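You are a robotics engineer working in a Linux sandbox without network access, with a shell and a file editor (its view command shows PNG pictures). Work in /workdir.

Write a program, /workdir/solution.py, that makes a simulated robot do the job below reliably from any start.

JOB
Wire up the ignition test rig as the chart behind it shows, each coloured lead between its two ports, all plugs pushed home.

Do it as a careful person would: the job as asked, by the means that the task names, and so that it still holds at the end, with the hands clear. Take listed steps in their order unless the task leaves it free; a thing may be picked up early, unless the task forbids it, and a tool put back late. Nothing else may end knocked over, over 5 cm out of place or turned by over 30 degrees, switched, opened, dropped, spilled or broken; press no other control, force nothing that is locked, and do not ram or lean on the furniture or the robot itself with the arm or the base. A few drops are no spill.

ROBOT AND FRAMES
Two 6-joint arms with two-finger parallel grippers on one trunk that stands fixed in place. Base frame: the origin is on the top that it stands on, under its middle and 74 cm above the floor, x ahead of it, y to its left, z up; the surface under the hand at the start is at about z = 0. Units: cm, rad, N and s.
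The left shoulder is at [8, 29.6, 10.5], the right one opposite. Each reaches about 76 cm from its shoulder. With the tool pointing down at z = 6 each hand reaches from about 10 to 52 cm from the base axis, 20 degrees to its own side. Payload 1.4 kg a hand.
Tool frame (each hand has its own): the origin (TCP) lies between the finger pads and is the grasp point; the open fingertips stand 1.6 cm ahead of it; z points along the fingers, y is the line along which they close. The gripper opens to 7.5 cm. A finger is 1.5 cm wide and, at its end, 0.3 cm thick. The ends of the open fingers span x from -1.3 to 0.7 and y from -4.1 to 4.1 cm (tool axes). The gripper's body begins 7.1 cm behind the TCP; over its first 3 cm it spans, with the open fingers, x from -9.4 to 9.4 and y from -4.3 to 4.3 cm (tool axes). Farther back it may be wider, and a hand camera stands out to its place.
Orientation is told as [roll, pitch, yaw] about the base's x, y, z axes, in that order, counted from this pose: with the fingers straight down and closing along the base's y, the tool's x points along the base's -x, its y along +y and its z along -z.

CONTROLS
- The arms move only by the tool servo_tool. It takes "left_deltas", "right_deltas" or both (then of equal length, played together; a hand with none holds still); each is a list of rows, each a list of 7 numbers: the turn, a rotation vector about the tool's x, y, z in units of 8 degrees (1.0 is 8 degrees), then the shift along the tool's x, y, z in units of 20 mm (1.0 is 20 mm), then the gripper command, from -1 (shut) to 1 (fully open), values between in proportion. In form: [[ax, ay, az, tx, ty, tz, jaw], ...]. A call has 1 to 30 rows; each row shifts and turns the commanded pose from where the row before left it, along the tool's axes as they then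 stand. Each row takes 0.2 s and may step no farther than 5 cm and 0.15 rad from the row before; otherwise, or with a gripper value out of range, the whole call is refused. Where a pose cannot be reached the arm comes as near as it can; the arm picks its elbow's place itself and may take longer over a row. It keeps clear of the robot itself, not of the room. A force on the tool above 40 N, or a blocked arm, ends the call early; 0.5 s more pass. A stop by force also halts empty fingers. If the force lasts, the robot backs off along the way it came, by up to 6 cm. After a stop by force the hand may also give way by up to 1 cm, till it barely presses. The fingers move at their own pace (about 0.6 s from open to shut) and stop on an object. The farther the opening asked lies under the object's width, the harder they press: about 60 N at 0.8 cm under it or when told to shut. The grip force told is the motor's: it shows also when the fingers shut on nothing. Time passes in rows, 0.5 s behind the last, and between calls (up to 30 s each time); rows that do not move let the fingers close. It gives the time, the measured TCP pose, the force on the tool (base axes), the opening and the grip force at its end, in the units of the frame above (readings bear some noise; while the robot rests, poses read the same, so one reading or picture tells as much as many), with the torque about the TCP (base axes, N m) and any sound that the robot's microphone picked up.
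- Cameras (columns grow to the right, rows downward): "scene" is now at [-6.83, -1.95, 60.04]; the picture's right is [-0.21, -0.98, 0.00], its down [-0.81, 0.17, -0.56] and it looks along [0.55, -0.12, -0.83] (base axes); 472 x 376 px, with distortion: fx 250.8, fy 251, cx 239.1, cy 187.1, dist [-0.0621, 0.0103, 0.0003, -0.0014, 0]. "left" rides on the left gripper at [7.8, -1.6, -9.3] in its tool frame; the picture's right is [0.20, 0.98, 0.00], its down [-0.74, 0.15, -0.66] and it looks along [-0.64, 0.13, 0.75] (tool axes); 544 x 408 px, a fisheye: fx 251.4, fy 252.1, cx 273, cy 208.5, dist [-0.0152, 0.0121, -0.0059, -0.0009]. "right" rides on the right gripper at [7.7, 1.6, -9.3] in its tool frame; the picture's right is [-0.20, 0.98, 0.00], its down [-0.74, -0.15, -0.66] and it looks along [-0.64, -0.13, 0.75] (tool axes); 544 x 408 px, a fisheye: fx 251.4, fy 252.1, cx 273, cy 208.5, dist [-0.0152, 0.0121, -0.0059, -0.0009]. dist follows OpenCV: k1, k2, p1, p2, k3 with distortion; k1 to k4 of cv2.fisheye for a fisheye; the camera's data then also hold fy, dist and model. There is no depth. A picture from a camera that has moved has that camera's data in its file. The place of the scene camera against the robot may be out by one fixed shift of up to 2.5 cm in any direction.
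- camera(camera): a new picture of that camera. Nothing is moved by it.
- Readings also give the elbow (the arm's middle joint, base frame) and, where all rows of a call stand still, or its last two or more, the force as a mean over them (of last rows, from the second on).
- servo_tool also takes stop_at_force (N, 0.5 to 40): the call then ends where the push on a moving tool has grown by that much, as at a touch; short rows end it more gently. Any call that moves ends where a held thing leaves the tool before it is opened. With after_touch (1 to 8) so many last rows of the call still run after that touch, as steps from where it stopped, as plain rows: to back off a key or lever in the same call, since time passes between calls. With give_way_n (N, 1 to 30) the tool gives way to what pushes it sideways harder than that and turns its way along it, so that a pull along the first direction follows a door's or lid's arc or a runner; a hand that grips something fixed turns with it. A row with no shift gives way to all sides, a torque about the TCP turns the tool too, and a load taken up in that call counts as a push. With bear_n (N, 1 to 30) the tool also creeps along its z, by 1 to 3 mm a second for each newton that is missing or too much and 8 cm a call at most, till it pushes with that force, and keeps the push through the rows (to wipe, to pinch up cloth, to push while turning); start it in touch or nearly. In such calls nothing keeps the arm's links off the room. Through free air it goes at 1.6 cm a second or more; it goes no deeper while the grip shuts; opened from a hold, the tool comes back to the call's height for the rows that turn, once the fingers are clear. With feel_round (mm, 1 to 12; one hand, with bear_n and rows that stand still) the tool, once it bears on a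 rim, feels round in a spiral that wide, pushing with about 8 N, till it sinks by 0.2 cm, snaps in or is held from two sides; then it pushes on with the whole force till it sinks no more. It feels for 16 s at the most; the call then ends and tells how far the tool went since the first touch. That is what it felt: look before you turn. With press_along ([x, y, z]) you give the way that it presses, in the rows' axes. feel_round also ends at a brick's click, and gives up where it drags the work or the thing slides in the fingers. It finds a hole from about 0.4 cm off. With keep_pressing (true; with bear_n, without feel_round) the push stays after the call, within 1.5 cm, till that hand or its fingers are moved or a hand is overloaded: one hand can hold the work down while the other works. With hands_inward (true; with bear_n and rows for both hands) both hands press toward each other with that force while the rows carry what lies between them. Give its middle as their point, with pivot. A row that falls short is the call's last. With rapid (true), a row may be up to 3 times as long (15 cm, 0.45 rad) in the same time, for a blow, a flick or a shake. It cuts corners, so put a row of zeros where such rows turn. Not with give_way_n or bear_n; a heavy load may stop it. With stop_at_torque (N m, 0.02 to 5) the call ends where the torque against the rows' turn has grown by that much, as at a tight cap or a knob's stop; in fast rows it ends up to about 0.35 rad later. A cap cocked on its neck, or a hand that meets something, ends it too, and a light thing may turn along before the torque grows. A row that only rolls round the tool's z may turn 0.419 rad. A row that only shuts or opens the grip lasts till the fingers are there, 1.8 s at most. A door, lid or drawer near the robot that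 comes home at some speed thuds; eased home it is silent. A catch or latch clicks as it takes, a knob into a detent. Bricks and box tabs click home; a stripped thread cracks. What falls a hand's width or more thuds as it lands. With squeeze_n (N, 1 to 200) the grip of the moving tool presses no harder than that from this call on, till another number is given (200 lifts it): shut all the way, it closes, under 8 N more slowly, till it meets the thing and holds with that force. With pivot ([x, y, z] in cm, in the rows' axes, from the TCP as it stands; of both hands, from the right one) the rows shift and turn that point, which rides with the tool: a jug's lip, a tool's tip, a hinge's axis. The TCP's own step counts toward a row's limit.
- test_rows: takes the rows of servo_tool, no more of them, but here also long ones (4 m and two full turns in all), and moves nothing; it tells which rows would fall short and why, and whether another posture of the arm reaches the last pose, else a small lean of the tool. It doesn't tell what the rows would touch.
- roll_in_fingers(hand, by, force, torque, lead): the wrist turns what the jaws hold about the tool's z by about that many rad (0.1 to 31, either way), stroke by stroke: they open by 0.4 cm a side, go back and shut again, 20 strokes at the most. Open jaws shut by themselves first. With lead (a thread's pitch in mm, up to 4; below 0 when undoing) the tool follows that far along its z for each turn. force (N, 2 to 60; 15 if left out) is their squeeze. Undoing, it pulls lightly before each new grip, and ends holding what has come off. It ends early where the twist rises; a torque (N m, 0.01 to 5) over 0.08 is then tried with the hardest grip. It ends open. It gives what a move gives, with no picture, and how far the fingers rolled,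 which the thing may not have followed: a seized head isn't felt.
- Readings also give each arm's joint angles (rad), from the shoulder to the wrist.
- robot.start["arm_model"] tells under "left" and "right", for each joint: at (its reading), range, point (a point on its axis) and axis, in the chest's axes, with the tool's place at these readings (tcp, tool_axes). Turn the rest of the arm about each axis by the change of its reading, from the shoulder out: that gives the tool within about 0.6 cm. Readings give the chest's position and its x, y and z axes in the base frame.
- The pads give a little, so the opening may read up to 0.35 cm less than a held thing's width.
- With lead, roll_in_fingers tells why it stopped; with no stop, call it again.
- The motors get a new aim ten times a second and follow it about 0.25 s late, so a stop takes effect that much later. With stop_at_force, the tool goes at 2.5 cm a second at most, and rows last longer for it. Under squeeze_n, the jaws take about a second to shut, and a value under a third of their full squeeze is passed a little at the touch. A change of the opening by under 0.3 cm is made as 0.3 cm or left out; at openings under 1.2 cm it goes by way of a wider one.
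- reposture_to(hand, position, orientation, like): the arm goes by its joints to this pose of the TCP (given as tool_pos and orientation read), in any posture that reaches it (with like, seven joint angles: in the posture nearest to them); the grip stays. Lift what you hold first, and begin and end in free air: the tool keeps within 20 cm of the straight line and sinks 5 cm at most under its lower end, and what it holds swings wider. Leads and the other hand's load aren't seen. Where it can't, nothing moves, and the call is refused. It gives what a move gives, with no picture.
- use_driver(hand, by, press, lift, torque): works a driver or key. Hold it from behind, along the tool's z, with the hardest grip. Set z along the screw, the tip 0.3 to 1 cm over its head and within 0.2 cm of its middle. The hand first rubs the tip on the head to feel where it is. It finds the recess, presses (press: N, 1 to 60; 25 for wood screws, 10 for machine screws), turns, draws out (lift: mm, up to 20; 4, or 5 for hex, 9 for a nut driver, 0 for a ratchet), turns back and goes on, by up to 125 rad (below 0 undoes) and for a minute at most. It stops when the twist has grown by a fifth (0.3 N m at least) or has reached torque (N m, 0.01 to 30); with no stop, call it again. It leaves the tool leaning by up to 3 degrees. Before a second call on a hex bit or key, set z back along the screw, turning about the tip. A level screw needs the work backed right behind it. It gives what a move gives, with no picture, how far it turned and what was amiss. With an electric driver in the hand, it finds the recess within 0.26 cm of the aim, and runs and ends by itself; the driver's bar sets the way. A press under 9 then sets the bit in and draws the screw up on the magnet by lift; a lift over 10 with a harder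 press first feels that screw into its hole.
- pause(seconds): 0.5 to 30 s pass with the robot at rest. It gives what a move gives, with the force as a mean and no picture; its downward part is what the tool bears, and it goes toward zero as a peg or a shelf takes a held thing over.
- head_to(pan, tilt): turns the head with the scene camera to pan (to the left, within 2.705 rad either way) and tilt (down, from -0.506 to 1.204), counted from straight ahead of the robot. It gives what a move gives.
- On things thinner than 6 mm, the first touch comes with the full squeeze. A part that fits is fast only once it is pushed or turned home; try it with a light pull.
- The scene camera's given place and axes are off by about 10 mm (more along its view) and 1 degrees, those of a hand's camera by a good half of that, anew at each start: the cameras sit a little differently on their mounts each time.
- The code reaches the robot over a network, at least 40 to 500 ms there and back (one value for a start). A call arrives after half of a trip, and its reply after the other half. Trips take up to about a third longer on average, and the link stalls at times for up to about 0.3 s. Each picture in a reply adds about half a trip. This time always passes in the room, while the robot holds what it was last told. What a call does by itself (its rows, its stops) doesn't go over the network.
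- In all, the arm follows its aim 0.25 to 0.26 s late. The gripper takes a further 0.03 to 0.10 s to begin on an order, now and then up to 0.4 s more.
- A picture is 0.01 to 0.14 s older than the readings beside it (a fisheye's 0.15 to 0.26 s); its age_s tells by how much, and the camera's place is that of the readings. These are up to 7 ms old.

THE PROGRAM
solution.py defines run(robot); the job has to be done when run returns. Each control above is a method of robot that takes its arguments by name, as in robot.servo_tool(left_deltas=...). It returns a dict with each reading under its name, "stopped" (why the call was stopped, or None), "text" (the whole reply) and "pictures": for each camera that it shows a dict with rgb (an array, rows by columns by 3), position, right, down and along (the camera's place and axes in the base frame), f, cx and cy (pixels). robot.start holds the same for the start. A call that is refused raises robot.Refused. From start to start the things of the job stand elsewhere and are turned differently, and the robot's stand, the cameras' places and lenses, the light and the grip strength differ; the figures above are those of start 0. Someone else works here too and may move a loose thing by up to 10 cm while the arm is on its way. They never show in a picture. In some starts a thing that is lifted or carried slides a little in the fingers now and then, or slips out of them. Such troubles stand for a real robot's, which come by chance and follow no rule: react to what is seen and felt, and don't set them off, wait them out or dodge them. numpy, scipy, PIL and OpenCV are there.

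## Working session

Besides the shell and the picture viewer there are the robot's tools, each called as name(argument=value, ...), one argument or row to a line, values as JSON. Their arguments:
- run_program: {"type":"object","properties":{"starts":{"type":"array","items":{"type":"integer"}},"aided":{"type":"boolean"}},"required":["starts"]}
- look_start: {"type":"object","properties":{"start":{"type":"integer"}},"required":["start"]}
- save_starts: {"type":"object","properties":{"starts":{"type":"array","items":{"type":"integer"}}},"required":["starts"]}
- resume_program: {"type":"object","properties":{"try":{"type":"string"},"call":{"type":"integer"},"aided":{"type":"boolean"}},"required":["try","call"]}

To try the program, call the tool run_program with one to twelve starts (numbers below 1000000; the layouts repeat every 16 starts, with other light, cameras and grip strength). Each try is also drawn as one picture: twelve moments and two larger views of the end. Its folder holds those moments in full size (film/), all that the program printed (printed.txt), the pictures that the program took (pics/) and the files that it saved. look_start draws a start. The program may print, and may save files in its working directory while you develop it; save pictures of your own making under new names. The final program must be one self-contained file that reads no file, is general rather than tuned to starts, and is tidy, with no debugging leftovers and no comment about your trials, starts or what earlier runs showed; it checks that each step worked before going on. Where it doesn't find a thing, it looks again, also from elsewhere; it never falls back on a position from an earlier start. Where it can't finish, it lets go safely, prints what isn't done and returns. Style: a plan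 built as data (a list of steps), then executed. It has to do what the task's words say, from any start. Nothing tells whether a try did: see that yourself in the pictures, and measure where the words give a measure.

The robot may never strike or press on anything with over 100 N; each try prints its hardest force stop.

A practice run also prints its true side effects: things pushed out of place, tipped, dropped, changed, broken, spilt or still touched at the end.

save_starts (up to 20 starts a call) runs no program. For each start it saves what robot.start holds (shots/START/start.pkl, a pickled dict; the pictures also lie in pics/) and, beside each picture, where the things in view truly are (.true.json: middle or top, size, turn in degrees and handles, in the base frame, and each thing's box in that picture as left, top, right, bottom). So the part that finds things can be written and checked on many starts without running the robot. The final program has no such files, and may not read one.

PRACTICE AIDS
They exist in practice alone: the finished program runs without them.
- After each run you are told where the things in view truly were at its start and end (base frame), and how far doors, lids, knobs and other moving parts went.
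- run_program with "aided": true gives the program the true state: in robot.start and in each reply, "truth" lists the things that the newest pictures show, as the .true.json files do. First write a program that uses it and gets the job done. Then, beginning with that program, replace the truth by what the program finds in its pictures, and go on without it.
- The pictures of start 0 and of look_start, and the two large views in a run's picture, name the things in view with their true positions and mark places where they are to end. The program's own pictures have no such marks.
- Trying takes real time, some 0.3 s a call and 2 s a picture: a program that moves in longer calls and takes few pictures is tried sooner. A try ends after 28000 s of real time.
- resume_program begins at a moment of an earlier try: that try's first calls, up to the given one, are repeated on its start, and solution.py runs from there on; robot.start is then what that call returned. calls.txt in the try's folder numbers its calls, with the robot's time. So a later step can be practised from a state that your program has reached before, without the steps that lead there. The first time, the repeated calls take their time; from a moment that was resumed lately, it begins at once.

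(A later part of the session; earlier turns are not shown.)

```bash
cd /workdir/src; cat c_plug.py d_bear.py
```

```text
def edge_near(image, pixels, normals, reach):
    """How far along each normal the image falls most steeply, and how steeply. In an image with
    colours any change counts."""
    lines = pixels[:, None] + np.arange(-reach - 1, reach + 1.1, 0.5)[:, None] * normals[:, None]
    profiles = np.array([sample(plane, lines, np.nan) for plane in cv2.split(image)])
    falls = np.nan_to_num(profiles[..., :-4] - profiles[..., 4:])
    falls = falls[0] if len(falls) == 1 else np.linalg.norm(falls, axis=0)
    return 0.5 * peak(falls) - reach, np.maximum(falls.max(1), 0)


def fit_edges(shapes, spread, reaches=(3, 2, 2)):
    """The small change that lays outlines on their edges. Each shape is an image and a function of
    the change that gives the outline's pixels, pixels just outside of them and weights."""
    change = np.zeros(len(spread))
    for reach in reaches:
        edges = []
        for image, shape in shapes:
            pixels, outside, weights = shape(change)
            normals = unit(outside - pixels)
            offsets, falls = edge_near(image, pixels, normals, reach)
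            usual = np.quantile(falls[weights > 0], 0.6) + 1e-6
            trust = np.sqrt(weights / weights.max()) * np.minimum(falls / usual, 1)
            edges.append((pixels + offsets[:, None] * normals, normals * trust[:, None]))

        def errors(values):
            gaps = np.concatenate([np.sum((shape(values)[0] - found) * normals, 1) / 0.6
                                   for (_, shape), (found, normals) in zip(shapes, edges)])
            return np.r_[np.sign(gaps) * np.sqrt(np.log1p(gaps ** 2)), values / spread]

        change = optimize.least_squares(errors, change, x_scale=spread, max_nfev=10).x
    return change


def plug_layer(view, colour):
    """An image that is high on things of a lead's colour, and a mask of them."""
    if colour != "white":
        return view.layer(colour), view.layer(colour) > 0.2 * view.layer("bright") + 0.03
    white = view.layer("white")
    small = cv2.resize(white, None, fx=1 / 8, fy=1 / 8, interpolation=cv2.INTER_AREA)
    small = ndimage.median_filter(np.where(small < 0.5, 1, small), 9)
    bench = cv2.resize(small, white.shape[::-1]) + 0.05
    return np.maximum(white / bench - 0.8, 0), white > np.maximum(1.2 * bench, 0.8 * view.layer("bright"))


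def top_outline(count):
    """The edges of a plug's top face, in the form of an outline seen from above."""
    points, normals, weights = outline(BODY, BODY_ROUNDING, np.array([[0, 0, 100.0]]), count)
    return points + BODY_ROUNDING * (0.7 * UP - 0.3 * normals), normals, weights


def plug_outline(view, plug):
    return outline(BODY, BODY_ROUNDING, place(inverse(plug), [view.pose[:3, 3]]), 8)


def sleeve_outline():
    """The upper half of the circle where the black sleeve meets the plug's body."""
    angles = np.linspace(0, np.pi, 10)
    normals = np.stack([np.cos(angles), 0 * angles, np.sin(angles)], -1)[None]
    return SLEEVE_RADIUS * normals - BODY[1] * AHEAD, normals, np.ones((1, len(angles)))


def refine_plug(view, plug, spread, *parts):
    """A plug's pose with outlines laid on the edges of images; each part is an image followed by
    an outline. The spread of the pose is given in its own axes."""
    def shape(points, normals, weights):
        points, normals, weights = (each[weights > 0] for each in (points, normals, weights))

        def seen(change):
            moved = plug @ pose(change[:3], change[3:])
            return (*view.pixels(place(moved, [points, points + 0.1 * normals])), weights)
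        return seen

    change = fit_edges([(image, shape(*lines)) for image, *lines in parts], np.array(spread))
    return plug @ pose(change[:3], change[3:])


def plug_likeness(view, mask, plugs, margin):
    """For many poses of a plug, how well a blurred mask fills its top and ends at its outline."""
    cameras = inverse(plugs) @ view.pose
    points, normals, weights = top_outline(4)
    inside = looked_up(view, mask, cameras, points - (margin - 0.15) * normals) @ weights[0]
    points, normals, weights = outline(BODY, BODY_ROUNDING, cameras[:, :3, 3], 4)
    return inside - np.sum(weights * looked_up(view, mask, cameras, points + margin * normals), 1)


def lying(values):
    """The poses of plugs on the bench, from rows of x, y and the turn from pointing at the rig."""
    full = np.zeros((len(values), 6))
    full[:, [0, 1, 5]], full[:, 2] = values, BODY[2]
    return poses(full)


def tail_likeness(view, image, plug):
    """How much the plug's rear end looks like one: the black sleeve, then the lead."""
    def values(layer, *axes):
        return sample(layer, view.pixels(place(plug, grid(*axes))))

    bright = view.layer("bright")
    bench = np.median(values(bright, [-1.2, 1.2], [-1.7, -2.3], -0.6)) + 0.02
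    dark = 1 - values(bright, [-0.15, 0.15], [-1.7, -2.0], 0.1).mean() / bench
    floor = np.median(values(image, [-1.5, 1.5], [-2, 0, 2], -0.6))
    body = values(image, 0, [-0.6, 0, 0.6], 0.6).mean() - floor
    lead = values(image, np.linspace(-0.5, 0.5, 6), [-2.7, -3.1, -3.6, -4.2], 0).reshape(6, 4).max(0)
    lead = np.sort(lead)[-2:].mean() - floor
    room = place(plug, -2.7 * AHEAD)[1] < PLATE_EDGE
    return max(dark, -0.5) + room * np.clip(1.7 * lead / max(body, 0.05), 0, 1)


Sighting = namedtuple("Sighting", "pose sure pixel_size")


def alike(plug, other, within):
    """Whether two poses of plugs are within a distance and point the same way."""
    return apart(plug, other) < within and plug[:3, 1] @ other[:3, 1] > 0.9


def spot_plugs(view, colour, known=()):
    """The plugs of a colour that lie on the bench before the rig. Less has to show of one where
    its pose is known."""
    image, mask = plug_layer(view, colour)
    x, y = np.arange(-55, 55, 0.25), np.arange(-40, -0.9, 0.25)
    points = grid(x, y, BODY[2]).reshape(len(x), len(y), 3)
    distances = np.linalg.norm(points - view.pose[:3, 3], axis=2)
    pixel_sizes = distances / view.focal[0]
    depth = cv2.distanceTransform(mask.astype(np.uint8), cv2.DIST_L2, 5)
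    in_view = view.shows(points, 8) & (view.pose[2, 3] > 0.3 * distances)
    thickness = sample(depth, view.pixels(points)) * pixel_sizes * in_view
    blobs, count = ndimage.label(thickness > 0.33 + 0.2 * pixel_sizes)
    thickest = ndimage.maximum(thickness, blobs, np.arange(count + 1))
    thickness = cv2.GaussianBlur(thickness, (0, 0), 1.5) * (blobs > 0) * (thickest[blobs] < 1.5)
    mask = cv2.GaussianBlur(mask.astype(np.float32), (0, 0), 0.7)
    found = []
    for _ in range(16):
        cell = np.unravel_index(thickness.argmax(), thickness.shape)
        if thickness[cell] <= 0:
            break
        thickness[np.linalg.norm(points - points[cell], axis=2) < 2.2] = 0

        def score(values, margin=0.15 + 0.7 * pixel_sizes[cell]):
            return plug_likeness(view, mask, lying(values), margin)

        around = np.array([-0.8, -0.4, 0, 0.4, 0.8])
        trials = grid(points[cell][0] + around, points[cell][1] + around, np.arange(12) * np.pi / 12)
        scores = score(trials)
        if scores.max() < 0.45:
            continue
        best, likeness = climb(score, trials[scores.argmax()], [0.25, 0.25, 0.15], 5, 64)
        plug = lying(best[None])[0]
        parts = [(image, *plug_outline(view, plug))] + [(image, *top_outline(8))] * (colour == "white")
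        plug = refine_plug(view, plug, [1, 1, 0.001, 0.001, 0.001, 0.3], *parts)
        ways = [plug, plug @ pose(turn=(0, 0, np.pi))]
        credits = np.array([any(alike(way, each, 1) for each in known) for way in ways])
        tails = credits + [tail_likeness(view, image, way) for way in ways]
        plug, likeness = ways[tails.argmax()], likeness + 0.2 * credits.any()
        note("   cand", colour, plug[:2, 3], np.degrees(turn_of(plug)[2]), likeness, tails)  #D
        sure = likeness > 0.7 and tails.max() > 0.9 and np.ptp(tails) > 0.4 and pixel_sizes[cell] < 0.125
        if (sure or likeness > 0.82 and np.ptp(tails) > 0.2) and in_the_open(view, plug):
            found.append(Sighting(plug, sure, pixel_sizes[cell]))
    return found


def in_the_open(view, plug):
    """Whether a plug lies well within a picture, off the plate and not in line with a port."""
    beside_ports = [port_point(port) - 1.6 * AHEAD - view.pose[:3, 3] for port in PORTS]
    misses = np.linalg.norm(np.cross(beside_ports, unit(plug[:3, 3] - view.pose[:3, 3])), axis=1)
    return (view.shows(place(plug, grid([-0.6, 0.6], [-3, 2], 0))).all()
            and plug[1, 3] < PLATE_EDGE and misses.min() > 0.8)


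def distinct(sightings):
    """Of the sightings of each plug, the best."""
    kept = []
    for sighting in sorted(sightings, key=lambda each: (not each.sure, each.pixel_size)):
        if all(apart(sighting.pose, other.pose) > (1.3 if sighting.sure else 2.5) for other in kept):
            kept.append(sighting)
    return kept


def covered(view, colour, points):
    """Whether a lead is seen at each of some points."""
    return sample(plug_layer(view, colour)[1].astype(np.float32), view.pixels(points)) > 0.5


def clutter(view, colours, spots):
    """For spots on the bench, how much of the room that a plug needs is taken by some leads."""
    room = grid(np.arange(-2, 2.1, 0.2), np.arange(-3, 2.1, 0.2), 0.4) + spots[:, None]
    taken = sum(covered(view, colour, room) for colour in colours)
    return np.mean(taken + 0.1 * ~view.shows(room), 1)


def pieces_at(mask, other):
    """How many pieces of a mask, longer than a plug, touch another mask. A cell is a millimetre."""
    labels = ndimage.label(mask)[0]
    touching = labels[ndimage.binary_dilation(other, iterations=3)]
    return sum(label in touching and np.hypot(*labels[box].shape) > 40
               for label, box in enumerate(ndimage.find_objects(labels), 1))


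def hinders(view, outer, inner):
    """Whether a lead lies on another, which then shows in more pieces, or else before its ports."""
    left, right = sorted(PORTS[port] for port in CHART[inner])
    x, y = np.arange(left - 20, right + 25, 0.1), np.arange(-30, -3, 0.1)
    points = grid(x, y, 0.4).reshape(len(x), len(y), 3)
    around, within = (covered(view, colour, points) for colour in (outer, inner))
    cuts = pieces_at(within, around) - pieces_at(around, within)
    before = around[(x > left - 1) & (x < right + 1)][:, y > -10]
    note("   hinders", outer, inner, cuts, before.sum())  #D
    return cuts > 0 if cuts else before.sum() > 100


def carries(view, plug, colour):
    """Whether a lead of a colour hangs across the plug in the fingers."""
    return all(covered(view, colour, place(plug, grid(side * np.arange(0.7, 1.8, 0.1), 0.5,
                                                      np.arange(-0.6, 1.7, 0.1)))).mean() > 0.03
               for side in (-1, 1))


def match_plug(view, colour, guess, play):
    """The rough pose of a plug within play of guess (along, up, pitch and roll), or None."""
    layer = view.layer(colour)
    inside = place(guess, grid([-0.4, 0, 0.4], [-1.2, -0.6, 0, 0.6], [0, 0.5]))
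    level = np.quantile(sample(layer, view.pixels(inside)), 0.85)
    least = 0.3 if colour == "white" else 0.1
    mask = np.clip(5 * (cv2.GaussianBlur(layer, (0, 0), 0.7) / max(level, 0.1) - least), 0, 1)
    sleeve = grid([-0.12, 0.12], [-1.4, -1.7], 0.15)

    def moved(values):
        full = np.zeros((len(values), 6))
        full[:, 1:5] = values
        return guess @ poses(full)

    def score(values):
        plugs = moved(values)
        dark = 1 - looked_up(view, mask, inverse(plugs) @ view.pose, sleeve).mean(1)
        return (plug_likeness(view, mask, plugs, 0.17) + 0.5 * dark
                - 0.01 * np.sum(np.square(values / play), 1))

    best, likeness = climb(score, np.zeros(4), play, 8, 200)
    note("   match", colour, "level", level, "coarse", best[:2], np.degrees(best[2:]), "like", likeness)  #D
    return moved(best[None])[0] if likeness > 0.7 else None


def find_held(view, colour, guess):
    """The pose of the plug between the fingers, or None. One finger hides its left side."""
    plug = match_plug(view, colour, guess, [0.03, 0.2, 0.08, 0.002])
    if plug is None:
        return None
    points, normals, weights = plug_outline(view, plug)
    top = normals[..., 2] > 0.3
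    return refine_plug(view, plug, [0.03, 0.12, 0.2, 0.05, 0.005, 0.002],
                       (view.rgb, points, normals, weights * top),
                       (view.layer(colour), points, normals, weights * ~top * (normals[..., 0] > -0.5)),
                       (-view.layer("bright"), *sleeve_outline()))


def find_plugged(view, colour, guess):
    """The pose of the plug in a port, however far it is in, or None."""
    plug = match_plug(view, colour, guess, [0.4, 0.03, 0.02, 0.4])
    if plug is None:
        return None
    return refine_plug(view, plug, [0.05, 0.3, 0.03, 0.02, 0.1, 0.02],
                       (view.layer(colour), *plug_outline(view, plug)))


def find_mount(views, mount):
    """The camera's pose against the fingers, from pictures in which they are wide open."""
    points, normals = [], []
    for corners, side in zip(FINGER_OUTLINES, (-1, 1)):
        for start, end, count in zip(corners, corners[1:], (10, 3, 2, 6, 8)):
            points += list(np.linspace(start, end, 2 * count + 1)[1::2])
            normals += [side * unit(np.cross(end - start, mount[:3, 3] - start))] * count
    points, normals, view = np.array(points), np.array(normals), views[0]
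    dark = np.mean([-np.log(each.layer("bright") + 0.15) for each in views], 0)
    blurred = cv2.GaussianBlur(dark, (0, 0), 1)

    def score(shifts):
        cameras = poses(np.c_[shifts, 0 * shifts]) @ mount
        inside, outside = (looked_up(view, blurred, cameras, points + offset * normals)
                           for offset in (-0.2, 0.2))
        return np.clip(inside - outside, -0.2, 0.5).mean(1)

    trials = grid(*[np.arange(-2.25, 2.3, 0.25)] * 3)
    shift, contrast = climb(score, trials[score(trials).argmax()], [0.15] * 3, 6, 100)
    if contrast < 0.25:
        raise Trouble("the fingers are not seen")
    rough = shifted(mount, shift)

    def shape(change):
        camera = nudged(rough, change)
        return view.pixels(points, camera), view.pixels(points + 0.1 * normals, camera), np.ones(len(points))

    change = fit_edges([(dark, shape)], np.repeat([0.5, 0.008], 3), (4, 2, 2))
    note("mount", shift, contrast, change[:3], np.degrees(change[3:]))  #D
    return nudged(rough, change)

class Bearings:
    """Where the right hand truly is in the rig frame, learnt from what its camera sees of the rig.

    The values are the rig's place and turn in the base frame, the errors of the six joint readings
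    and the camera's error against the tool as read."""

    SPREAD = np.r_[5, 5, 0.2, np.radians([0.5, 0.7, 0.7, 1.5, 1.5, 2]), [0.7] * 3, np.radians([3] * 3)]
    PLAY = np.r_[[0.12] * 3, np.radians([0.3] * 3)]  # of the camera, from one picture to the next
    BLUR = 0.3  # px

    def __init__(self, arm, rig, mount):
        self.arm, self.told_mount, self.mount = arm, mount, mount
        self.prior = np.r_[rig[:2, 3], turn_of(rig)[2], np.zeros(12)]
        self.values = self.prior.copy()
        self.marks = [ring_mark(port) for port in PORTS]
        self.records = []

    def rig(self, values=None):
        x, y, turn = (self.values if values is None else values)[:3]
        return pose((x, y, 0), (0, 0, turn))

    def camera(self, told, jacobian, values):
        """The camera's pose in the rig frame for a pose of the tool as read."""
        tool = nudged(told, jacobian @ values[3:9])
        return inverse(self.rig(values)) @ tool @ pose(values[9:12], values[12:15]) @ self.told_mount

    def jacobian(self, told):
        return self.arm.forward(self.arm.solve(told)[0])[1]

    def hand(self, told):
        """The hand's true pose in the rig frame for a pose of the tool as read."""
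        return self.camera(told, self.jacobian(told), self.values) @ inverse(self.mount)

    def reading(self, hand):
        """The pose of the tool as read for a true pose of the hand in the rig frame."""
        told = self.rig() @ hand
        for _ in range(3):
            told = told @ inverse(self.hand(told)) @ hand
        return told

    def expect(self, view):
        """Give a picture of the hand's camera the pose that the readings suggest."""
        told = view.told @ inverse(self.told_mount)
        view.pose = self.camera(told, self.jacobian(told), self.values)

    def fix(self, view, reach=0.8, looseness=1.0):
        """Correct a picture's pose by the marks that it shows, and give those that agree."""
        seen = [(mark.point, find_mark(view, mark, reach)) for mark in self.marks]
        seen = [(point, pixel) for point, pixel in seen if pixel is not None]
        while seen:
            points, pixels = map(np.array, zip(*seen))

            def errors(change):
                gaps = view.pixels(points, nudged(view.pose, change)) - pixels
                return np.r_[gaps.ravel() / self.BLUR, change / self.PLAY / looseness]

            result = optimize.least_squares(errors, np.zeros(6), x_scale=self.PLAY, loss="soft_l1", f_scale=2)
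            misfits = np.linalg.norm(result.fun[:-6].reshape(-1, 2), axis=1) * self.BLUR
            if misfits.max() < 1.2:
                view.pose = nudged(view.pose, result.x)
                break
            del seen[misfits.argmax()]
        return seen

    def learn(self, view, seen):
        """Add the marks seen in a picture to what is known, and fit the values anew."""
        points, pixels = map(np.array, zip(*seen))
        sway = np.array([(view.pixels(points, nudged(view.pose, change)) - view.pixels(points)).ravel()
                         for change in np.diag(self.PLAY)])
        scatter = np.linalg.cholesky(sway.T @ sway + self.BLUR ** 2 * np.eye(pixels.size))
        told = view.told @ inverse(self.told_mount)
        self.records.append((view, told, self.jacobian(told), points, pixels, inverse(scatter)))

        def errors(values):
            gaps = [weights @ (view.pixels(points, self.camera(told, jacobian, values)) - pixels).ravel()
                    for view, told, jacobian, points, pixels, weights in self.records]
            return np.concatenate(gaps + [(values - self.prior) / self.SPREAD])

        self.values = optimize.least_squares(errors, self.values, x_scale=self.SPREAD).x
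```

```bash
cd /workdir/src; cat e_hand.py
```

```text
# ---------------------------------------------------------------- the hand

IN_REACH = "every row is in reach"


def told_pose(reply):
    """The tool's pose as read, in the base frame."""
    turn = Rotation.from_euler("xyz", reply["right_orientation"]).as_matrix()
    return pose(reply["right_tool_pos"], turn_of(turn @ np.diag([-1.0, 1, -1])))


def clears_rig(hand, plugged):
    """Whether the fingers and the gripper stay off the modules and the plugs in some ports."""
    x, y, z = place(hand, np.vstack([np.linspace([0.7 * end, side, 1.6], [8.5 * end, 3 * side, -7.1], 19)
                                     for end in (-1, 1) for side in (-1.5, 0, 1.5)])).T
    front = -0.3 if hand[2, 3] < 4 else 0.3
    hits = [(np.abs(x - each.middle) < each.width / 2 + 1) & (y > front) & (z < each.highest + 0.5)
            for each in MODULES]
    hits += [(np.abs(x - PORTS[port]) < 0.6) & (y > -3.6) & (z < PORT_HEIGHT + 0.6) for port in plugged]
    return not np.any(hits)


def approach(goal, start):
    """Poses that lead to a goal from a shift away."""
    return [shifted(goal, share * start) for share in (1, 0.75, 0.5, 0.25, 0)]


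class Hand:
    """The right hand, moved and watched in the rig frame."""

    TRAVEL_HEIGHT = 8.5
    CROSSING = stance(-5, -9, 11, 25)  # free on all sides, for ways that cannot be straight
    MOST_TRIM = np.repeat([0.9, 0.04], 3)  # of a command against its goal
    MOST_LAG = np.repeat([0.5, 0.025], 3)  # of the tool against its command, in free air

    def __init__(self, robot, bearings, plugged):
        self.robot, self.bearings, self.plugged = robot, bearings, plugged
        self.told = self.command = told_pose(robot.start)
        self.asked_opening, self.opening = WIDE, robot.start["right_opening"]
        self.error = np.zeros(6)  # of the bearings, where the hand looked last
        self.sag = np.zeros(3)  # from the tool to its command, where the hand settled last
        self.load = 0.0  # the force on the tool as read, in N
        self.snapped = False

    def where(self):
        return nudged(self.bearings.hand(self.told), self.error)

    def rows(self, commands, step):
        """The rows that lead through commanded poses in steps no longer than step."""
        rows = []
        for start, end in zip([self.command, *commands], commands):
            change = inverse(start) @ end
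            shift, turn = change[:3, 3], turn_of(change)
            count = 1 + int(max(np.linalg.norm(shift), 25 * np.linalg.norm(turn)) / step)
            for index in range(count):
                row = np.r_[turn / np.radians(8), shift @ pose(turn=turn * index / count)[:3, :3] / 2]
                rows.append([*map(float, row / count), 2 * self.asked_opening / WIDE - 1])
        return rows

    def servo(self, rows, **options):
        """Run rows, and tell whether the tool stopped at a touch that was asked for."""
        reply = self.robot.servo_tool(right_deltas=rows, **options)
        self.told, self.opening = told_pose(reply), reply["right_opening"]
        self.load = np.linalg.norm(reply["right_wrist_force"])
        self.snapped |= "snap" in str(reply.get("heard"))
        touched = "lies on the row's line" in reply["text"]
        if (reply["stopped"] and not touched) or "out of reach" in reply["text"]:
            self.command = self.told
            note("STOP", [l for l in reply["text"].split("\n") if "stopped" in l or "reach" in l])  #D
            raise Trouble("the arm was stopped")
        return touched

    def play(self, commands, step=3.0, rest=2):
        """Run through commanded poses and rest for some rows."""
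        rows = self.rows([*commands, *[commands[-1]] * rest], step)
        for first in range(0, len(rows), 30):
            self.servo(rows[first:first + 30])
        self.command = commands[-1]

    def catch_up(self):
        """Forget what the arm could not follow of the command, as the robot does without a word."""
        lag = difference(self.command, self.told)
        if np.any(np.abs(lag) > self.MOST_LAG): note("   LAG", lag[:3], np.degrees(lag[3:]))  #D
        self.command = nudged(self.told, np.clip(lag, -self.MOST_LAG, self.MOST_LAG))

    def set_opening(self, opening, shift=(0, 0, 0)):
        self.asked_opening = opening
        self.play([shifted(self.command, shift)], rest=4)

    def reaches(self, goal):
        return (clears_rig(goal, self.plugged)
                and self.bearings.arm.solve(self.bearings.reading(goal))[1] > 0.02)

    def above(self, low):
        """A pose lifted to the height of travel, and drawn off the rig and toward the crossing."""
        shift = 2 * unit((self.CROSSING - low)[:3, 3] * [1, 1, 0]) * (low[2, 3] < self.TRAVEL_HEIGHT - 1)
        shift[1:] = min(shift[1], -6 - low[1, 3]), max(self.TRAVEL_HEIGHT - low[2, 3], 0)
        return shifted(low, shift)

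    def verdict(self, commands):
        """What the robot tells of a way through commanded poses, without moving."""
        rows = next(rows for step in 2 * 1.3 ** np.arange(20)
                    if len(rows := self.rows(commands, step)) <= 30)
        return self.robot.test_rows(right_deltas=rows)["text"]

    def slide(self, goal):
        """Go straight to a pose nearby, if the arm can, and can rise from there."""
        commands = [self.bearings.reading(each) for each in (goal, self.above(goal))]
        if not self.reaches(goal) or IN_REACH not in self.verdict(commands):
            return False
        self.play(commands[:1], 1.0, 0)
        return True

    def travel(self, goal, *onward):
        """Go over the things on the bench to a pose, if the arm can, and can go on through the
        poses onward with room to spare."""
        if not all(self.reaches(each) for each in (goal, *onward)):
            return False
        leaving, arriving = self.above(self.where()), self.above(goal)
        spare = [shifted(each, (side, -0.6, -1)) for each in onward[::-2] for side in (-0.6, 0.6)]
        for way in ([leaving, arriving, goal], [leaving, self.CROSSING, arriving, goal]):
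            commands = [self.bearings.reading(each) for each in (*way, *onward, *spare)]
            verdict = self.verdict(commands)
            if IN_REACH in verdict:
                self.error = np.zeros(6)
                self.play(commands[:len(way)], 2.0 if self.asked_opening == SHUT else 3.5)
                self.catch_up()
                return True
            if "no clear posture" in verdict:
                break
        return False

    def rise(self):
        """Lift the hand along the planes of its pads, and then to the height of travel."""
        here = self.where()
        if here[2, 3] < self.TRAVEL_HEIGHT - 1:
            self.steer(shifted(here, 2 * unit(UP - here[2, 1] * here[:3, 1])))
        if apart(self.above(self.where()), self.where()) > 0.5:
            self.steer(self.above(self.where()), 3)

    def come_free(self):
        """Head for the crossing, as far as the arm gets."""
        for move in (self.rise, lambda: self.play([self.bearings.reading(self.CROSSING)])):
            with suppress(Trouble):
                move()
        self.catch_up()

    def steer(self, goal, step=1.5):
        """Move by what is missing to a pose nearby."""
        aim = nudged(self.bearings.hand(self.command), difference(goal, self.where()))
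        trim = np.clip(difference(aim, goal) + self.error, -self.MOST_TRIM, self.MOST_TRIM)
        self.play([self.bearings.reading(nudged(goal, trim - self.error))], step)

    def settle(self, goal, tolerance, weights=(1, 1, 1)):
        """Steer in free air till the joints' friction leaves no more than tolerance."""
        for _ in range(6):
            self.steer(goal)
            e = difference(self.where(), goal); t = difference(self.command, self.told)  #D
            note("      settle", e[:3], np.degrees(e[3:]), "trim", t[:3])  #D
            if np.linalg.norm(difference(goal, self.where())[:3] * weights) < tolerance:
                break
        self.sag = difference(self.command, self.told)[:3]

    def touch_down(self, height):
        """Sink till the hand rests lightly at about a height, and tell how far above it that is.
        The joints' friction can pass for a touch, so one that comes early is tried harder."""
        left = np.inf
        for force in (4, 8, 12, 16):
            end = shifted(self.command, (height - 0.5 - self.where()[2, 3]) * UP)
            if self.servo(self.rows([end], 0.2)[:30], stop_at_force=force):
                end[2, 3] = self.told[2, 3]
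            self.command = end
            self.catch_up()
            before, left = left, self.where()[2, 3] - height
            note("      touch", force, left, str(LAST["stopped"])[:18])  #D
            if left < 0.42 or (before - left < 0.1 and force > 8):
                break
        self.play([shifted(self.command, (self.told[2, 3] + self.sag[2] + 0.08 - self.command[2, 3]) * UP)])
        return left

    def push(self, goal, force, offsets):
        """Press toward the rig with a force, in line with a pose but for offsets across and up.
        A little of the force goes downward, which eases the wrist."""
        commands, vector = [], self.bearings.rig()[:3, :3] @ (force * (AHEAD - 0.12 * UP))
        for across, up in offsets:
            aim = shifted(goal, (across, self.where()[1, 3] - goal[1, 3], up))
            reading = self.bearings.reading(nudged(aim, -self.error))
            commands += [shifted(self.bearings.arm.pushing(reading, vector), self.sag)] * 3
        self.play(commands, 1.5, 0)
        e = difference(self.where(), goal); note("   push", force, self.snapped, e[:3], np.degrees(e[3:]), self.opening, LAST.get("right_wrist_force"))  #D

    def picture(self):
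        view = View(self.robot.camera(camera="right")["pictures"]["right"])
        self.told = view.told @ inverse(self.bearings.told_mount)
        self.bearings.expect(view)
        return view

    def look(self):
        """A picture with its pose; what it tells of the hand's place is kept."""
        view = self.picture()
        seen = self.bearings.fix(view)
        self.error = difference(view.pose @ inverse(self.bearings.mount), self.bearings.hand(self.told))
        note("   look", len(seen), self.error[:3], np.degrees(self.error[3:]))  #D
        return view
```

```bash
cd /workdir/src; cat f_job.py
```

```text
# ---------------------------------------------------------------- the job

def grip(tilt, roll=0, yaw=0):
    """The hand's pose in the frame of a plug that it takes from the bench."""
    hand = stance(0, 0, 0, tilt, yaw, roll)
    lower_finger = (NARROW / 2 + 0.2) * abs(hand[2, 1])
    return shifted(hand, (0, -0.45, 0.06 - BODY[2] + lower_finger) - place(hand, FINGERTIP))


def tilt_of(held):
    """By how many degrees the fingers lean forward when a plug held in them is level."""
    return np.degrees(np.arctan2(held[2, 1], -held[2, 2]))


def between_pads(held):
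    """A plug's pose in the tool frame once the pads have centred it and laid it parallel to them."""
    along = unit(held[:3, 1] * [1, 0, 1])
    return pose(held[:3, 3] * [1, 0, 1], turn_of(np.array([-AHEAD, along, np.cross(-AHEAD, along)]).T))


def at_port(port, gap, roll=0):
    """The pose of a plug in line with a port, with a gap between its body and the module."""
    return pose(port_point(port) - (BODY[1] + gap) * AHEAD, np.radians(roll) * AHEAD)


def gap_of(plug):
    return -plug[1, 3] - BODY[1]


class Job:
    TRIES = 4
    SURVEY = [(9, -12, 13.5, 15), (22, -10, 13, 20, -20), (26, -7, 9, 40), (14, -7, 9, 40),
              (0, -7, 9, 40), (-4, -12, 14, 10), (-16, -7, 9, 40), (-20, -10, 14, 10, 20),
              (-27, -6, 9, 35)]
    LOOKOUTS = grid([-30, -15, 0, 12, 24], [-10, -22])
    GRIPS = sorted(grid([40, 25, 10, -5, -20], [0, -10, 10, -20, 20, -30, 30], [0, 20, -20]),
                   key=lambda each: 0.8 * (each[0] < 40) - each[0] / 20
                   + (each[1] / 14) ** 2 + abs(each[2]) / 14)
    ROLLS = (0, 10, -10, 20, 30, 40, 50)
    PROBES = 0.2 * np.array([(0, 0), (0, 0), (0, 1), (0, -1), (1, 0), (-1, 0)])
    WIGGLE = np.array([(0, -0.1), (0, -0.35), (0, 0.15), (0.4, -0.1), (-0.4, -0.1), (0, -0.1)])
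    MOST_LOAD = 30  # N

    def __init__(self, robot):
        self.robot = robot
        self.hand = self.bearings = None
        self.held = None  # the pose of the plug in the fingers, in the tool frame
        self.overview = None  # the last picture of the bench before a port
        self.doubted = []  # where a plug was seen, but was not there on a closer look
        self.connected = set()

    def find_rig(self):
        """Find the rig with the scene camera, turning the head if need be."""
        start = self.robot.start
        rig = spot_rig(View(start["pictures"]["scene"]))
        for pan in (-0.3, 0.3, -0.8, 0.8):
            if rig is None:
                self.robot.head_to(pan=pan, tilt=0.9)
                rig = spot_rig(View(self.robot.camera(camera="scene")["pictures"]["scene"]))
        if rig is None:
            raise Trouble("the rig is not seen")
        mount = inverse(told_pose(start)) @ View(start["pictures"]["right"]).told
        self.bearings = Bearings(Kinematics(start), rig, mount)
        self.hand = Hand(self.robot, self.bearings, self.connected)

    def survey(self):
        """Look along the rig to learn where it, the hand and the fingers truly are."""
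        bearings, views = self.bearings, []
        for place_ in self.SURVEY:
            if not self.hand.travel(stance(*place_)):
                note("survey skip", place_)  #D
                continue
            view = self.hand.picture()
            if not views:
                view.pose = match_colours(view)
            bearings.fix(view, *((1.8, 8) if len(views) < 3 else (1.0, 3)))
            seen = bearings.fix(view, 0.6, 3)
            note("survey", place_, len(seen))  #D
            if len(seen) >= (2 if views else 4):
                bearings.learn(view, seen)
                views.append(view)
        if len(views) < 4:
            raise Trouble("the ports are not seen")
        bearings.mount = find_mount(views, bearings.mount)
        note("values", bearings.values[:2], np.degrees(bearings.values[2:9]), bearings.values[9:12], np.degrees(bearings.values[12:]))  #D
        for view in views:
            bearings.expect(view)
            bearings.fix(view)
        for module in MODULES:
            front = np.array([module.middle, -15, 5])
            nearest = min(views, key=lambda each: np.linalg.norm(each.pose[:3, 3] - front))
            bearings.marks += label_marks(nearest, module)
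        note("marks", len(bearings.marks))  #D

    def wire(self, inner, outer):
        """Connect a pair of leads. The inner one comes first unless the outer hinders it, as the
        outer, once connected, hangs over the bench where the inner one's plugs lie."""
        order = [inner, outer]
        if self.connected.isdisjoint(CHART[inner] + CHART[outer]):
            with suppress(Trouble):
                view = self.look_from(np.mean([PORTS[port] for port in CHART[outer]]), -21)
                if view and hinders(view, outer, inner):
                    order.reverse()
        note("ORDER", *order)  #D
        for colour in order:
            for port in CHART[inner] if colour == inner else self.shorter_way_first(outer):
                self.connect(colour, port)

    def shorter_way_first(self, colour):
        """A lead's ports in the order that drags it about least."""
        ports = sorted(CHART[colour], key=PORTS.get)
        if self.connected.isdisjoint(ports):
            with suppress(Trouble):
                plugs = sorted(self.search(colour, 2, ports), key=lambda plug: plug[0, 3])
                if apart(plugs[-1], at_port(ports[1], 0)) < apart(plugs[0], at_port(ports[0], 0)):
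                    ports.reverse()
        return ports

    def connect(self, colour, port):
        """See to it that a plug of a colour is home in a port: it was heard to snap in and is seen
        close to the module, or it is seen hard against it."""
        self.hand.snapped = port in self.connected
        self.connected.discard(port)
        for tries_left in range(self.TRIES, -1, -1):
            try:
                self.let_go(colour, port)
                gap = self.inspect(colour, port)
                note("INSPECT", colour, port, gap)  #D
                if gap is not None and gap < (0.2 if self.hand.snapped else 0.02):
                    self.connected.add(port)
                    break
                if tries_left and gap is None:
                    self.pick(colour, self.find(colour, port))
                    self.press(self.enter(colour, port), (11, 14, 17, 20, 23, 26, 29))
                elif tries_left:
                    self.press(self.take_at_port(port, gap), (8, 14, 19, 23, 26, 29, 32, 32))
                    if not self.hand.snapped:
                        self.pull_out("the plug does not go home")
            except Trouble as trouble:
                note("TROUBLE", trouble)  #D
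                print(f"{colour} to {port}: {trouble}")
        self.doubted.clear()

    def inspect(self, colour, port):
        """The gap between a module and the plug in one of its ports, or None if there is no plug."""
        self.hand.asked_opening = WIDE
        x = PORTS[port]
        if not any(self.hand.travel(stance(*each)) for each in (
                (x, -6, 11, 10), (x - 2, -7, 11, 20, -20), (x - 7, -8, 11, 20, -30), (x - 3, -7, 9, 35))):
            self.hand.come_free()
            raise Trouble("the port is out of reach")
        view = self.overview = self.hand.look()
        if find_mark(view, ring_mark(port), 0.3) is not None:
            return None
        plug = find_plugged(view, colour, at_port(port, 0.3))
        if plug is not None: note_plug(colour, plug, self)  #D
        return None if plug is None else gap_of(plug)

    def look_from(self, x, y):
        """A picture from above a place on the bench, or None if the arm cannot get there."""
        self.hand.asked_opening = WIDE
        if any(self.hand.travel(stance(x, y, *each)) for each in ((12, 5), (11, 20), (11, 20, -30))):
            return self.hand.look()
        return None

    def search(self, colour, count, ports):
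        """The poses of a count of loose plugs, looked for from more and more places near ports."""
        seen, middle = [], np.mean([PORTS[port] for port in ports])
        for x, y in sorted(self.LOOKOUTS, key=lambda each: np.hypot(each[0] - middle, each[1] + 5)):
            if view := self.look_from(x, y):
                seen = distinct(seen + spot_plugs(view, colour))
            else:  #D
                note("lookout skip", x, y)  #D
            doubts = [2 * (not each.sure) + any(apart(each.pose, gone) < 1.5 for gone in self.doubted)
                      for each in seen]
            if doubts.count(0) >= count:
                break
        if not seen:
            raise Trouble("no plug is seen")
        return [seen[index].pose for index in np.argsort(doubts, kind="stable")[:count]]

    def find(self, colour, port):
        """The pose of the loose plug that lies on the port's side of its lead."""
        other, = set(CHART[colour]) - {port}
        ports = [port] if other in self.connected else [port, other]
        return max(self.search(colour, len(ports), ports),
                   key=lambda plug: plug[0, 3] * (PORTS[port] - PORTS[other]))

    def pick(self, colour, plug):
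        """Take a plug from the bench, at the tilt for plugging it in if the arm can, and draw it
        back from under any lead that hangs over its pin."""
        hand = self.hand
        hand.asked_opening = NARROW
        for angles in self.GRIPS:
            grasp = grip(*angles)
            if hand.travel(*approach(plug @ grasp, 4.5 * UP)):
                break
        else:
            raise Trouble("the plug is out of reach")
        note("PICK", colour, plug[:2, 3], np.degrees(turn_of(plug)[2]), "grip", angles.astype(int))  #D
        plug = self.confirm(colour, plug)
        note_plug(colour, plug, self)  #D
        if not hand.reaches(plug @ grasp):
            raise Trouble("the plug lies otherwise than it seemed")
        hand.settle(shifted(plug @ grasp, 1.6 * UP), 0.15)
        if hand.touch_down((plug @ grasp)[2, 3]) > 1:
            raise Trouble("something is under the fingers")
        self.close_on(plug, sink=(NARROW / 2 - BODY[0]) * abs(grasp[2, 1]))
        for drawn in (pose((0, -3, 1.2)), pose((0, -2, 2), (-0.45, 0, 0))):
            if hand.slide(plug @ drawn @ inverse(self.held)):
                note("DRAWN", drawn[1, 3])  #D
                break

    def confirm(self, colour, plug):
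        """The exact pose of a plug that the hand hovers over, if it still lies there. One that is
        missed here, found again and missed again is hidden by a lead, and is taken on trust."""
        for rise in (0, 3):
            if rise:
                self.hand.steer(shifted(self.hand.where(), rise * UP))
            for each in spot_plugs(self.hand.look(), colour, [plug]):
                if each.sure and alike(each.pose, plug, 2):
                    return each.pose
        if any(alike(plug, each, 1) for each in self.doubted):
            return plug
        self.doubted.append(plug)
        raise Trouble("the plug is gone")

    def close_on(self, plug, sink=0.0):
        """Shut the fingers on a plug; rolled fingers sink meanwhile, to stay down on the bench."""
        self.held = between_pads(inverse(self.hand.where()) @ shifted(plug, sink * UP))
        self.hand.set_opening(SHUT, -sink * UP)
        note("closed", self.hand.opening)  #D
        if not self.holds_plug():
            raise Trouble("the fingers did not get the plug")

    def holds_plug(self):
        return self.hand.asked_opening == SHUT and abs(self.hand.opening - 2 * BODY[0] + 0.1) < 0.25

    def watch(self, colour, least=1.0):
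        """Look how the plug sits in the fingers now, and give its pose. It has not slid if its
        rear end, which shows best, has shifted by fewer than least pixels."""
        view = self.hand.look()
        hand = self.hand.where()
        plug = find_held(view, colour, hand @ between_pads(self.held))
        if plug is None or not self.holds_plug():
            raise Trouble("the plug has slipped")
        if carries(view, plug, NEIGHBOUR[colour]):
            self.pull_out("another lead is caught on the plug")
        now, before = (view.pixels(place(each, -BODY[1] * AHEAD)) for each in (plug, hand @ self.held))
        note("   moved", np.linalg.norm(now - before), tilt_of(inverse(hand) @ plug) - tilt_of(self.held))  #D
        if np.linalg.norm(now - before) >= least:
            self.held = inverse(hand) @ plug
        note_plug(colour, hand @ self.held, self)  #D
        return hand @ self.held

    def well_held(self):
        """Whether the fingers hold the plug firmly and will stay off the module when it is home."""
        _, along, height = place(inverse(self.held), FINGERTIP)
        note("   held", tilt_of(self.held), along, height)  #D
        return 34 < tilt_of(self.held) < 56 and -1.1 < along < 0.25 and height < 0.15

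    def carry(self, colour, port):
        """Bring the plug near its port, rolled as far as the arm needs, and give its pose at home.
        It is looked at beside the port, where the ring is not behind it."""
        for _ in range(3):
            tilt = tilt_of(self.held)
            if not 34 < tilt < 56:
                break
            for roll in self.ROLLS:
                home = at_port(port, 0, roll)
                way = approach(home @ inverse(self.held), -3 * AHEAD)
                if self.hand.travel(shifted(way[0], (1.8, -1, 0.6)), *way):
                    break
            else:
                raise Trouble("the port is out of reach")
            note("CARRY", roll)  #D
            self.watch(colour, 0)
            if abs(tilt_of(self.held) - tilt) < 4:
                return home
        raise Trouble("the plug has to be taken anew")

    def enter(self, colour, port):
        """Bring the pin into a port as far as it goes easily, and give the plug's pose at home."""
        hand = self.hand
        home = self.carry(colour, port)
        hand.snapped = False
        for across, up in self.PROBES:
            def before(gap):
                return shifted(home, (across, -gap, up)) @ inverse(self.held)

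            note("probe", across, up)  #D
            hand.steer(before(PIN_LENGTH + 1.2))
            for margin, tolerance in ((0.7, 0.08), (0.4, 0.05)):
                if not self.well_held():
                    raise Trouble("the plug has slid in the fingers")
                hand.settle(before(PIN_LENGTH + margin), tolerance, (1, 0, 1))
                self.watch(colour)
            hand.settle(before(PIN_LENGTH + 0.2), 0.05, (1, 0, 1))
            for depth in (0.2, 0.6):
                hand.steer(before(PIN_LENGTH - depth))
                e = difference(hand.where(), before(PIN_LENGTH - depth)); note("      in", depth, e[:3], np.degrees(e[3:]))  #D
            for force in (4, 8):
                hand.push(before(0), force, self.WIGGLE * force / 8)
            if hand.snapped or gap_of(self.watch(colour)) < PIN_LENGTH - 0.35:
                return home
            hand.push(before(0), 0, [(0, 0)])
        self.pull_out("the pin does not find the port")

    def take_at_port(self, port, gap):
        """Take hold of a plug that is not yet home, with the wrist low for a harder push."""
        hand = self.hand
        hand.asked_opening = NARROW
        for tilt, roll in grid([52, 46, 40], self.ROLLS):
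            plug = at_port(port, gap, roll)
            if hand.travel(*approach(plug @ grip(tilt), 3 * plug[:3, 2])):
                break
        else:
            raise Trouble("the port is out of reach")
        note("REGRIP", tilt, roll)  #D
        hand.look()
        hand.settle(plug @ grip(tilt), 0.1)
        hand.snapped = False
        self.close_on(plug)
        return at_port(port, 0, roll)

    def press(self, home, forces):
        """Push the plug in harder and harder, wiggling it, till it snaps, and then seat it."""
        hand, goal = self.hand, home @ inverse(self.held)
        with suppress(Trouble):
            for force in forces:
                hand.push(goal, force, self.WIGGLE)
                if hand.load > self.MOST_LOAD:
                    break
                if hand.snapped:
                    hand.push(goal, min(force + 3, 23), self.WIGGLE / 2)
                    break
        hand.push(goal, 0, [(0, 0)])

    def pull_out(self, reason):
        """Draw the plug back from its port, and give this try up."""
        self.hand.steer(shifted(self.hand.where(), -4 * AHEAD), 0.3)
        raise Trouble(reason)

    def let_go(self, colour, port):
        """Leave what the fingers hold in its port or on the bench, and lift the hand off it."""
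        hand = self.hand
        if self.holds_plug() and gap_of(hand.where() @ self.held) > PIN_LENGTH - 0.3:
            self.lay_down(colour, port)
        if hand.asked_opening == SHUT:
            hand.set_opening(NARROW)
        with suppress(Trouble):
            hand.rise()

    def lay_down(self, colour, port):
        """Lay the plug on a free spot near its port, pointing at the rig, where it is easy to take."""
        hand, tilt = self.hand, np.clip(tilt_of(self.held), -5, 40)
        spots = grid(PORTS[port] + np.arange(-12, 13), [-7, -8.5, -10, -12], 0)
        costs = (np.linalg.norm(spots - (PORTS[port], -7.5, 0), axis=1)
                 + 150 * clutter(self.overview, set(CHART) - {colour}, spots))
        lowest = np.vstack([FINGERTIP, place(self.held, grid(0, [-BODY[1], BODY[1]], -BODY[2]))])
        for x, y, _ in spots[np.argsort(costs)]:
            goal = stance(x, y, 0, tilt)
            goal = shifted(goal, -place(goal, lowest)[:, 2].min() * UP)
            if hand.travel(*approach(goal, 2 * UP), pose((x - 1, y + 1, BODY[2])) @ grip(40)):
                note("LAY", x, y, tilt)  #D
                hand.look()
                hand.settle(shifted(goal, 1.2 * UP), 0.3)
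                break
        else:
            hand.come_free()
            goal = shifted(hand.where(), -place(hand.where(), lowest)[:, 2].min() * UP)
            hand.steer(shifted(goal, 2 * UP))
        hand.touch_down(goal[2, 3])

    def withdraw(self):
        """Open the hand and take it well away from the leads."""
        self.hand.set_opening(WIDE)
        self.hand.come_free()
        self.hand.travel(stance(0, -12, 13, 10))


def make_plan():
    """The steps, each a method of Job with its arguments. The leads come round three times, to
    check them, and to make up for what another lead was in the way of."""
    wiring = [(Job.wire, inner, outer) for inner, outer in PAIRS]
    return [(Job.find_rig,), (Job.survey,), *wiring * 3, (Job.withdraw,)]


def run(robot):
    job = Job(robot)
    try:
        for step, *arguments in make_plan():
            step(job, *arguments)
    except (Trouble, robot.Refused) as trouble:
        print("Gave up:", trouble)
    missing = [f"{colour} to {port}" for colour, ports in CHART.items() for port in ports
               if port not in job.connected]
    print("Not connected: " + ", ".join(missing) if missing else "All leads are connected.")
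```

```bash
cd /workdir/dev; cat debug.py rp.py sm.py t1.py t3.py w1.py x1.py; ls ../runs | tail -30
```

```text
# ---- dev only
import pickle as _pk, traceback as _tb, time as _time
NOTES=[]; LAST={}; LOG=[]; EXTRA=[]
def _f(x):
    if isinstance(x,(float,np.floating)): return '%.2f'%x
    if isinstance(x,(np.ndarray,list)) and len(x) and isinstance(x[0],(float,np.floating)): return '['+' '.join('%.2f'%v for v in x)+']'
    return str(x)
def note(*a): NOTES.append('%4d '%(len(LOG)-1)+' '.join(_f(x) for x in a))
def note_plug(colour,plug,job):
    rig=job.bearings.rig(); tr=[t for t in LOG[-1][2].get('truth') or [] if t['name']==colour+' plug']
    s=''
    if tr:
        c=place(plug,0.2*AHEAD); t=min(tr,key=lambda t:np.linalg.norm(place(inverse(rig),t['centre'])-c))
        s=['truth',place(inverse(rig),t['centre']),t['yaw'],t['tilt']]
    EXTRA.append((len(LOG)-1,colour,plug,job.held))
    note('   plug',plug[:3,3],np.degrees(turn_of(plug)),*s)
class _Log:
    def __init__(s,robot):
        s.r=robot; LOG.append(('start',{},robot.start)); s.start=robot.start; s.Refused=robot.Refused
    def __getattr__(s,name):
        def f(**kw):
            rep=getattr(s.r,name)(**kw); LOG.append((name,kw,rep))
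            if 'right_tool_pos' in rep: LAST.update(rep)
            return rep
        return f
_print=print
def print(*a):
    if ' to ' in str(a[0]) and not str(a[0]).startswith('Not'): return
    _print(*a)
_run=run; _Job=Job.__init__; JOBS=[]
def _init(self,robot): _Job(self,robot); JOBS.append(self)
Job.__init__=_init
def run(robot):
    t=_time.time()
    try: _run(_Log(robot))
    except Exception: print(_tb.format_exc()[-900:])
    finally:
        print('calls',len(LOG),'pics',sum(n=='camera' for n,_,_ in LOG),'clock',LAST.get('clock'),'real %.0f'%(_time.time()-t),'troubles',sum('TROUBLE' in n for n in NOTES))
        open('notes.txt','w').write('\n'.join(NOTES)+'\n')
        b=JOBS[0].bearings
        _pk.dump((LOG,EXTRA,b and dict(values=b.values,mount=b.mount,told_mount=b.told_mount,marks=[tuple(m) for m in b.marks])),open('log.pkl','wb'))
import sys,pickle,importlib
import sol
from sol import *
from sheet import sheet
np.set_printoptions(suppress=True,linewidth=200,precision=2)
class Replay:
    def __init__(s,run):
        s.L,s.X,b=pickle.load(open(f'/workdir/runs/{run}/log.pkl','rb'))
        s.B=Bearings(Kinematics(s.L[0][2]),np.eye(4),b['told_mount']); s.B.values=b['values']; s.B.mount=b['mount']; s.B.marks=[Mark(*m) for m in b['marks']]
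        s.notes=open(f'/workdir/runs/{run}/notes.txt').read().split('\n')
    def view(s,i):
        v=View(s.L[i][2]['pictures']['right']); s.B.expect(v); v.seen=s.B.fix(v); return v
    def hand(s,v): return v.pose@inverse(s.B.mount)
def show(v): return (np.clip(v.rgb/2,0,1)**.8*255).astype(np.uint8)
def crop(v,point,half=45,z=4,plugs=(),im=None):
    c=np.round(v.pixels(np.array(point,float))).astype(int); im=show(v) if im is None else im
    if im.ndim==2: im=np.repeat((np.clip(im,0,1)*255).astype(np.uint8)[...,None],3,2)
    im=cv2.getRectSubPix(im,(2*half+1,2*half+1),tuple(map(float,c))); im=cv2.resize(im,None,fx=z,fy=z,interpolation=cv2.INTER_CUBIC)
    for p,col in zip(plugs,[(255,0,255),(0,255,255),(0,255,0)]):
        pts,n,w=outline(BODY,BODY_ROUNDING,place(inverse(p),[v.pose[:3,3]]),5); pts=np.vstack([pts[0][w[0]>0],[[0,2.7,0],[0,-1.3,0],[0,-2.3,0]]])
        for q in v.pixels(place(p,pts)): cv2.circle(im,tuple(np.round((q-c+half+.5)*z-.5).astype(int)),1,col,-1)
    return im[::-1,::-1]
if __name__=='__main__':
    R=Replay(sys.argv[1]); ids=[int(x) for x in sys.argv[2].split(',')]
    ims=[]
    for i in ids:
        v=R.view(i); im=show(v).copy()
        for p,q in v.seen: cv2.circle(im,tuple(np.round(q).astype(int)),3,(255,0,255),1)
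        ims.append(im[::-1,::-1])
    sheet(ims,min(3,len(ims)),'s.png',ids)
import sys,re,glob
for d in sorted(sum([glob.glob(f'/workdir/runs/{a}') for a in sys.argv[1:]],[]),key=lambda d:(d.split('/')[-1][:3],int(d.split('start')[1]))):
    out=[]; pre=[]; cur=None; last=None
    for l in open(d+'/notes.txt'):
        w=l.split()
        if len(w)<2: continue
        if w[1]=='INSPECT':
            key=w[2][0]+':'+w[4]
            if key!=cur: out.append('\n   '+key if w[-1]=='None' or cur is None or 1 else key); cur=key
            if w[-1]!='None': out.append('gap='+w[-1])
        elif w[1]=='PICK': out.append('@%s pick(%s)'%(w[0],re.sub(r'\.\d+|[\[\]]','',' '.join(w[3:])).replace(' grip 40 0 0','').replace('  ',' ')))
        elif w[1]=='TROUBLE': out.append('!%s:%s'%(w[0],' '.join(w[2:])))
        elif w[1]=='STOP': out.append('STOP'+' '.join(w[2:])[20:110])
        elif w[1]=='LAY': out.append('lay(%s,%s)'%(w[2],w[3]))
        elif w[1]=='CARRY' and w[2]!='0': out.append('roll'+w[2])
        elif w[1]=='REGRIP': out.append('regrip'+w[2]+'/'+w[3])
        elif w[1]=='ORDER' and w[2] in ('green','yellow'): pre.append(w[2]+'-first')
        elif w[1]=='probe': out.append('p')
        elif w[1]=='push':
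            if w[3]=='True' and last!='True': out.append('snap'+w[2])
            last=w[3]
    lines=' '.join(out).split('\n')
    clean=[re.fullmatch(r'\s*\w:\w+ (@\d+ pick\([-\d ]+\) p snap(\d+) )?gap=(-?0.[01]\d)\s*',x) for x in lines[1:]]
    print(d.split('/')[-1],*pre,'clean:',' '.join('%s/%s'%(m[2],m[3]) for m in clean if m and m[2]))
    for x,m in zip(lines[1:],clean):
        if not m: print(x[:600])
import sys
from rp import *
R=Replay(sys.argv[1])
for i in eval(sys.argv[2]):
    n,kw,rep=R.L[i]
    if n=='camera': print(i,'camera'); continue
    rows=kw.get('right_deltas')
    s=''
    if 'right_tool_pos' in rep:
        h=R.B.hand(told_pose(rep)); e=Rotation.from_matrix(h[:3,:3]@np.linalg.inv(stance(0,0,0,0)[:3,:3])).as_euler('xyz',degrees=True)
        s=f"{h[:3,3]} {e.round(0)} q={np.array(rep['right_joint angles'])[[0,1,3,4,5,6]]}"
    t=[l for l in rep['text'].split('\n') if not any(l.startswith(k) for k in ('left_','right_','clock','chest','head'))]
    print(i,n,len(rows) if rows else '',{k:v for k,v in kw.items() if k!='right_deltas'},s,' | '.join(t)[:int(sys.argv[3]) if len(sys.argv)>3 else 200])
import sys
from rp import *
ims=[];lab=[]
for a in sys.argv[1:]:
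    run,ids=a.split(':'); R=Replay(run)
    for i in map(int,ids.split(',')):
        while R.L[i][0]!='camera': i+=1
        v=R.view(i); ims.append(show(v)[::-1,::-1][60:,20:-20].copy()); lab.append(run.split('start')[1]+':%d'%i)
sheet(ims,min(3,len(ims)),'s.png',lab)
from rp import *
R=Replay('020_start12'); ims=[]
for i in (107,110,113,116,119,122):
    v=R.view(i); im,m=plug_layer(v,'white'); p=np.array([8.2,-11.2,0.6])
    ims+= [crop(v,p,45,3), crop(v,p,45,3,im=m.astype(np.float32)), crop(v,p,45,3,im=im)]
    px=v.pixels(p); print(i,R.hand(v)[:3,3],px,sample(v.layer('white'),v.pixels(p[None]+[[0,0,0.6],[2,0,-.6],[-2,-2,-.6]])),sample(im,px[None]))
sheet(ims,6,'s.png',[i for i in (107,110,113,116,119,122) for _ in 'abc'])
_plan=make_plan
def make_plan(): return _plan()[:4]+_plan()[-1:]
017_start9
018_start1
018_start2
018_start3
018_start4
018_start5
018_start6
018_start7
018_start8
019_start0
019_start10
019_start11
019_start12
019_start13
019_start14
019_start15
019_start2
019_start9
020_start0
020_start1
020_start10
020_start12
020_start13
020_start15
020_start2
020_start4
020_start5
020_start6
020_start8
020_start9
```

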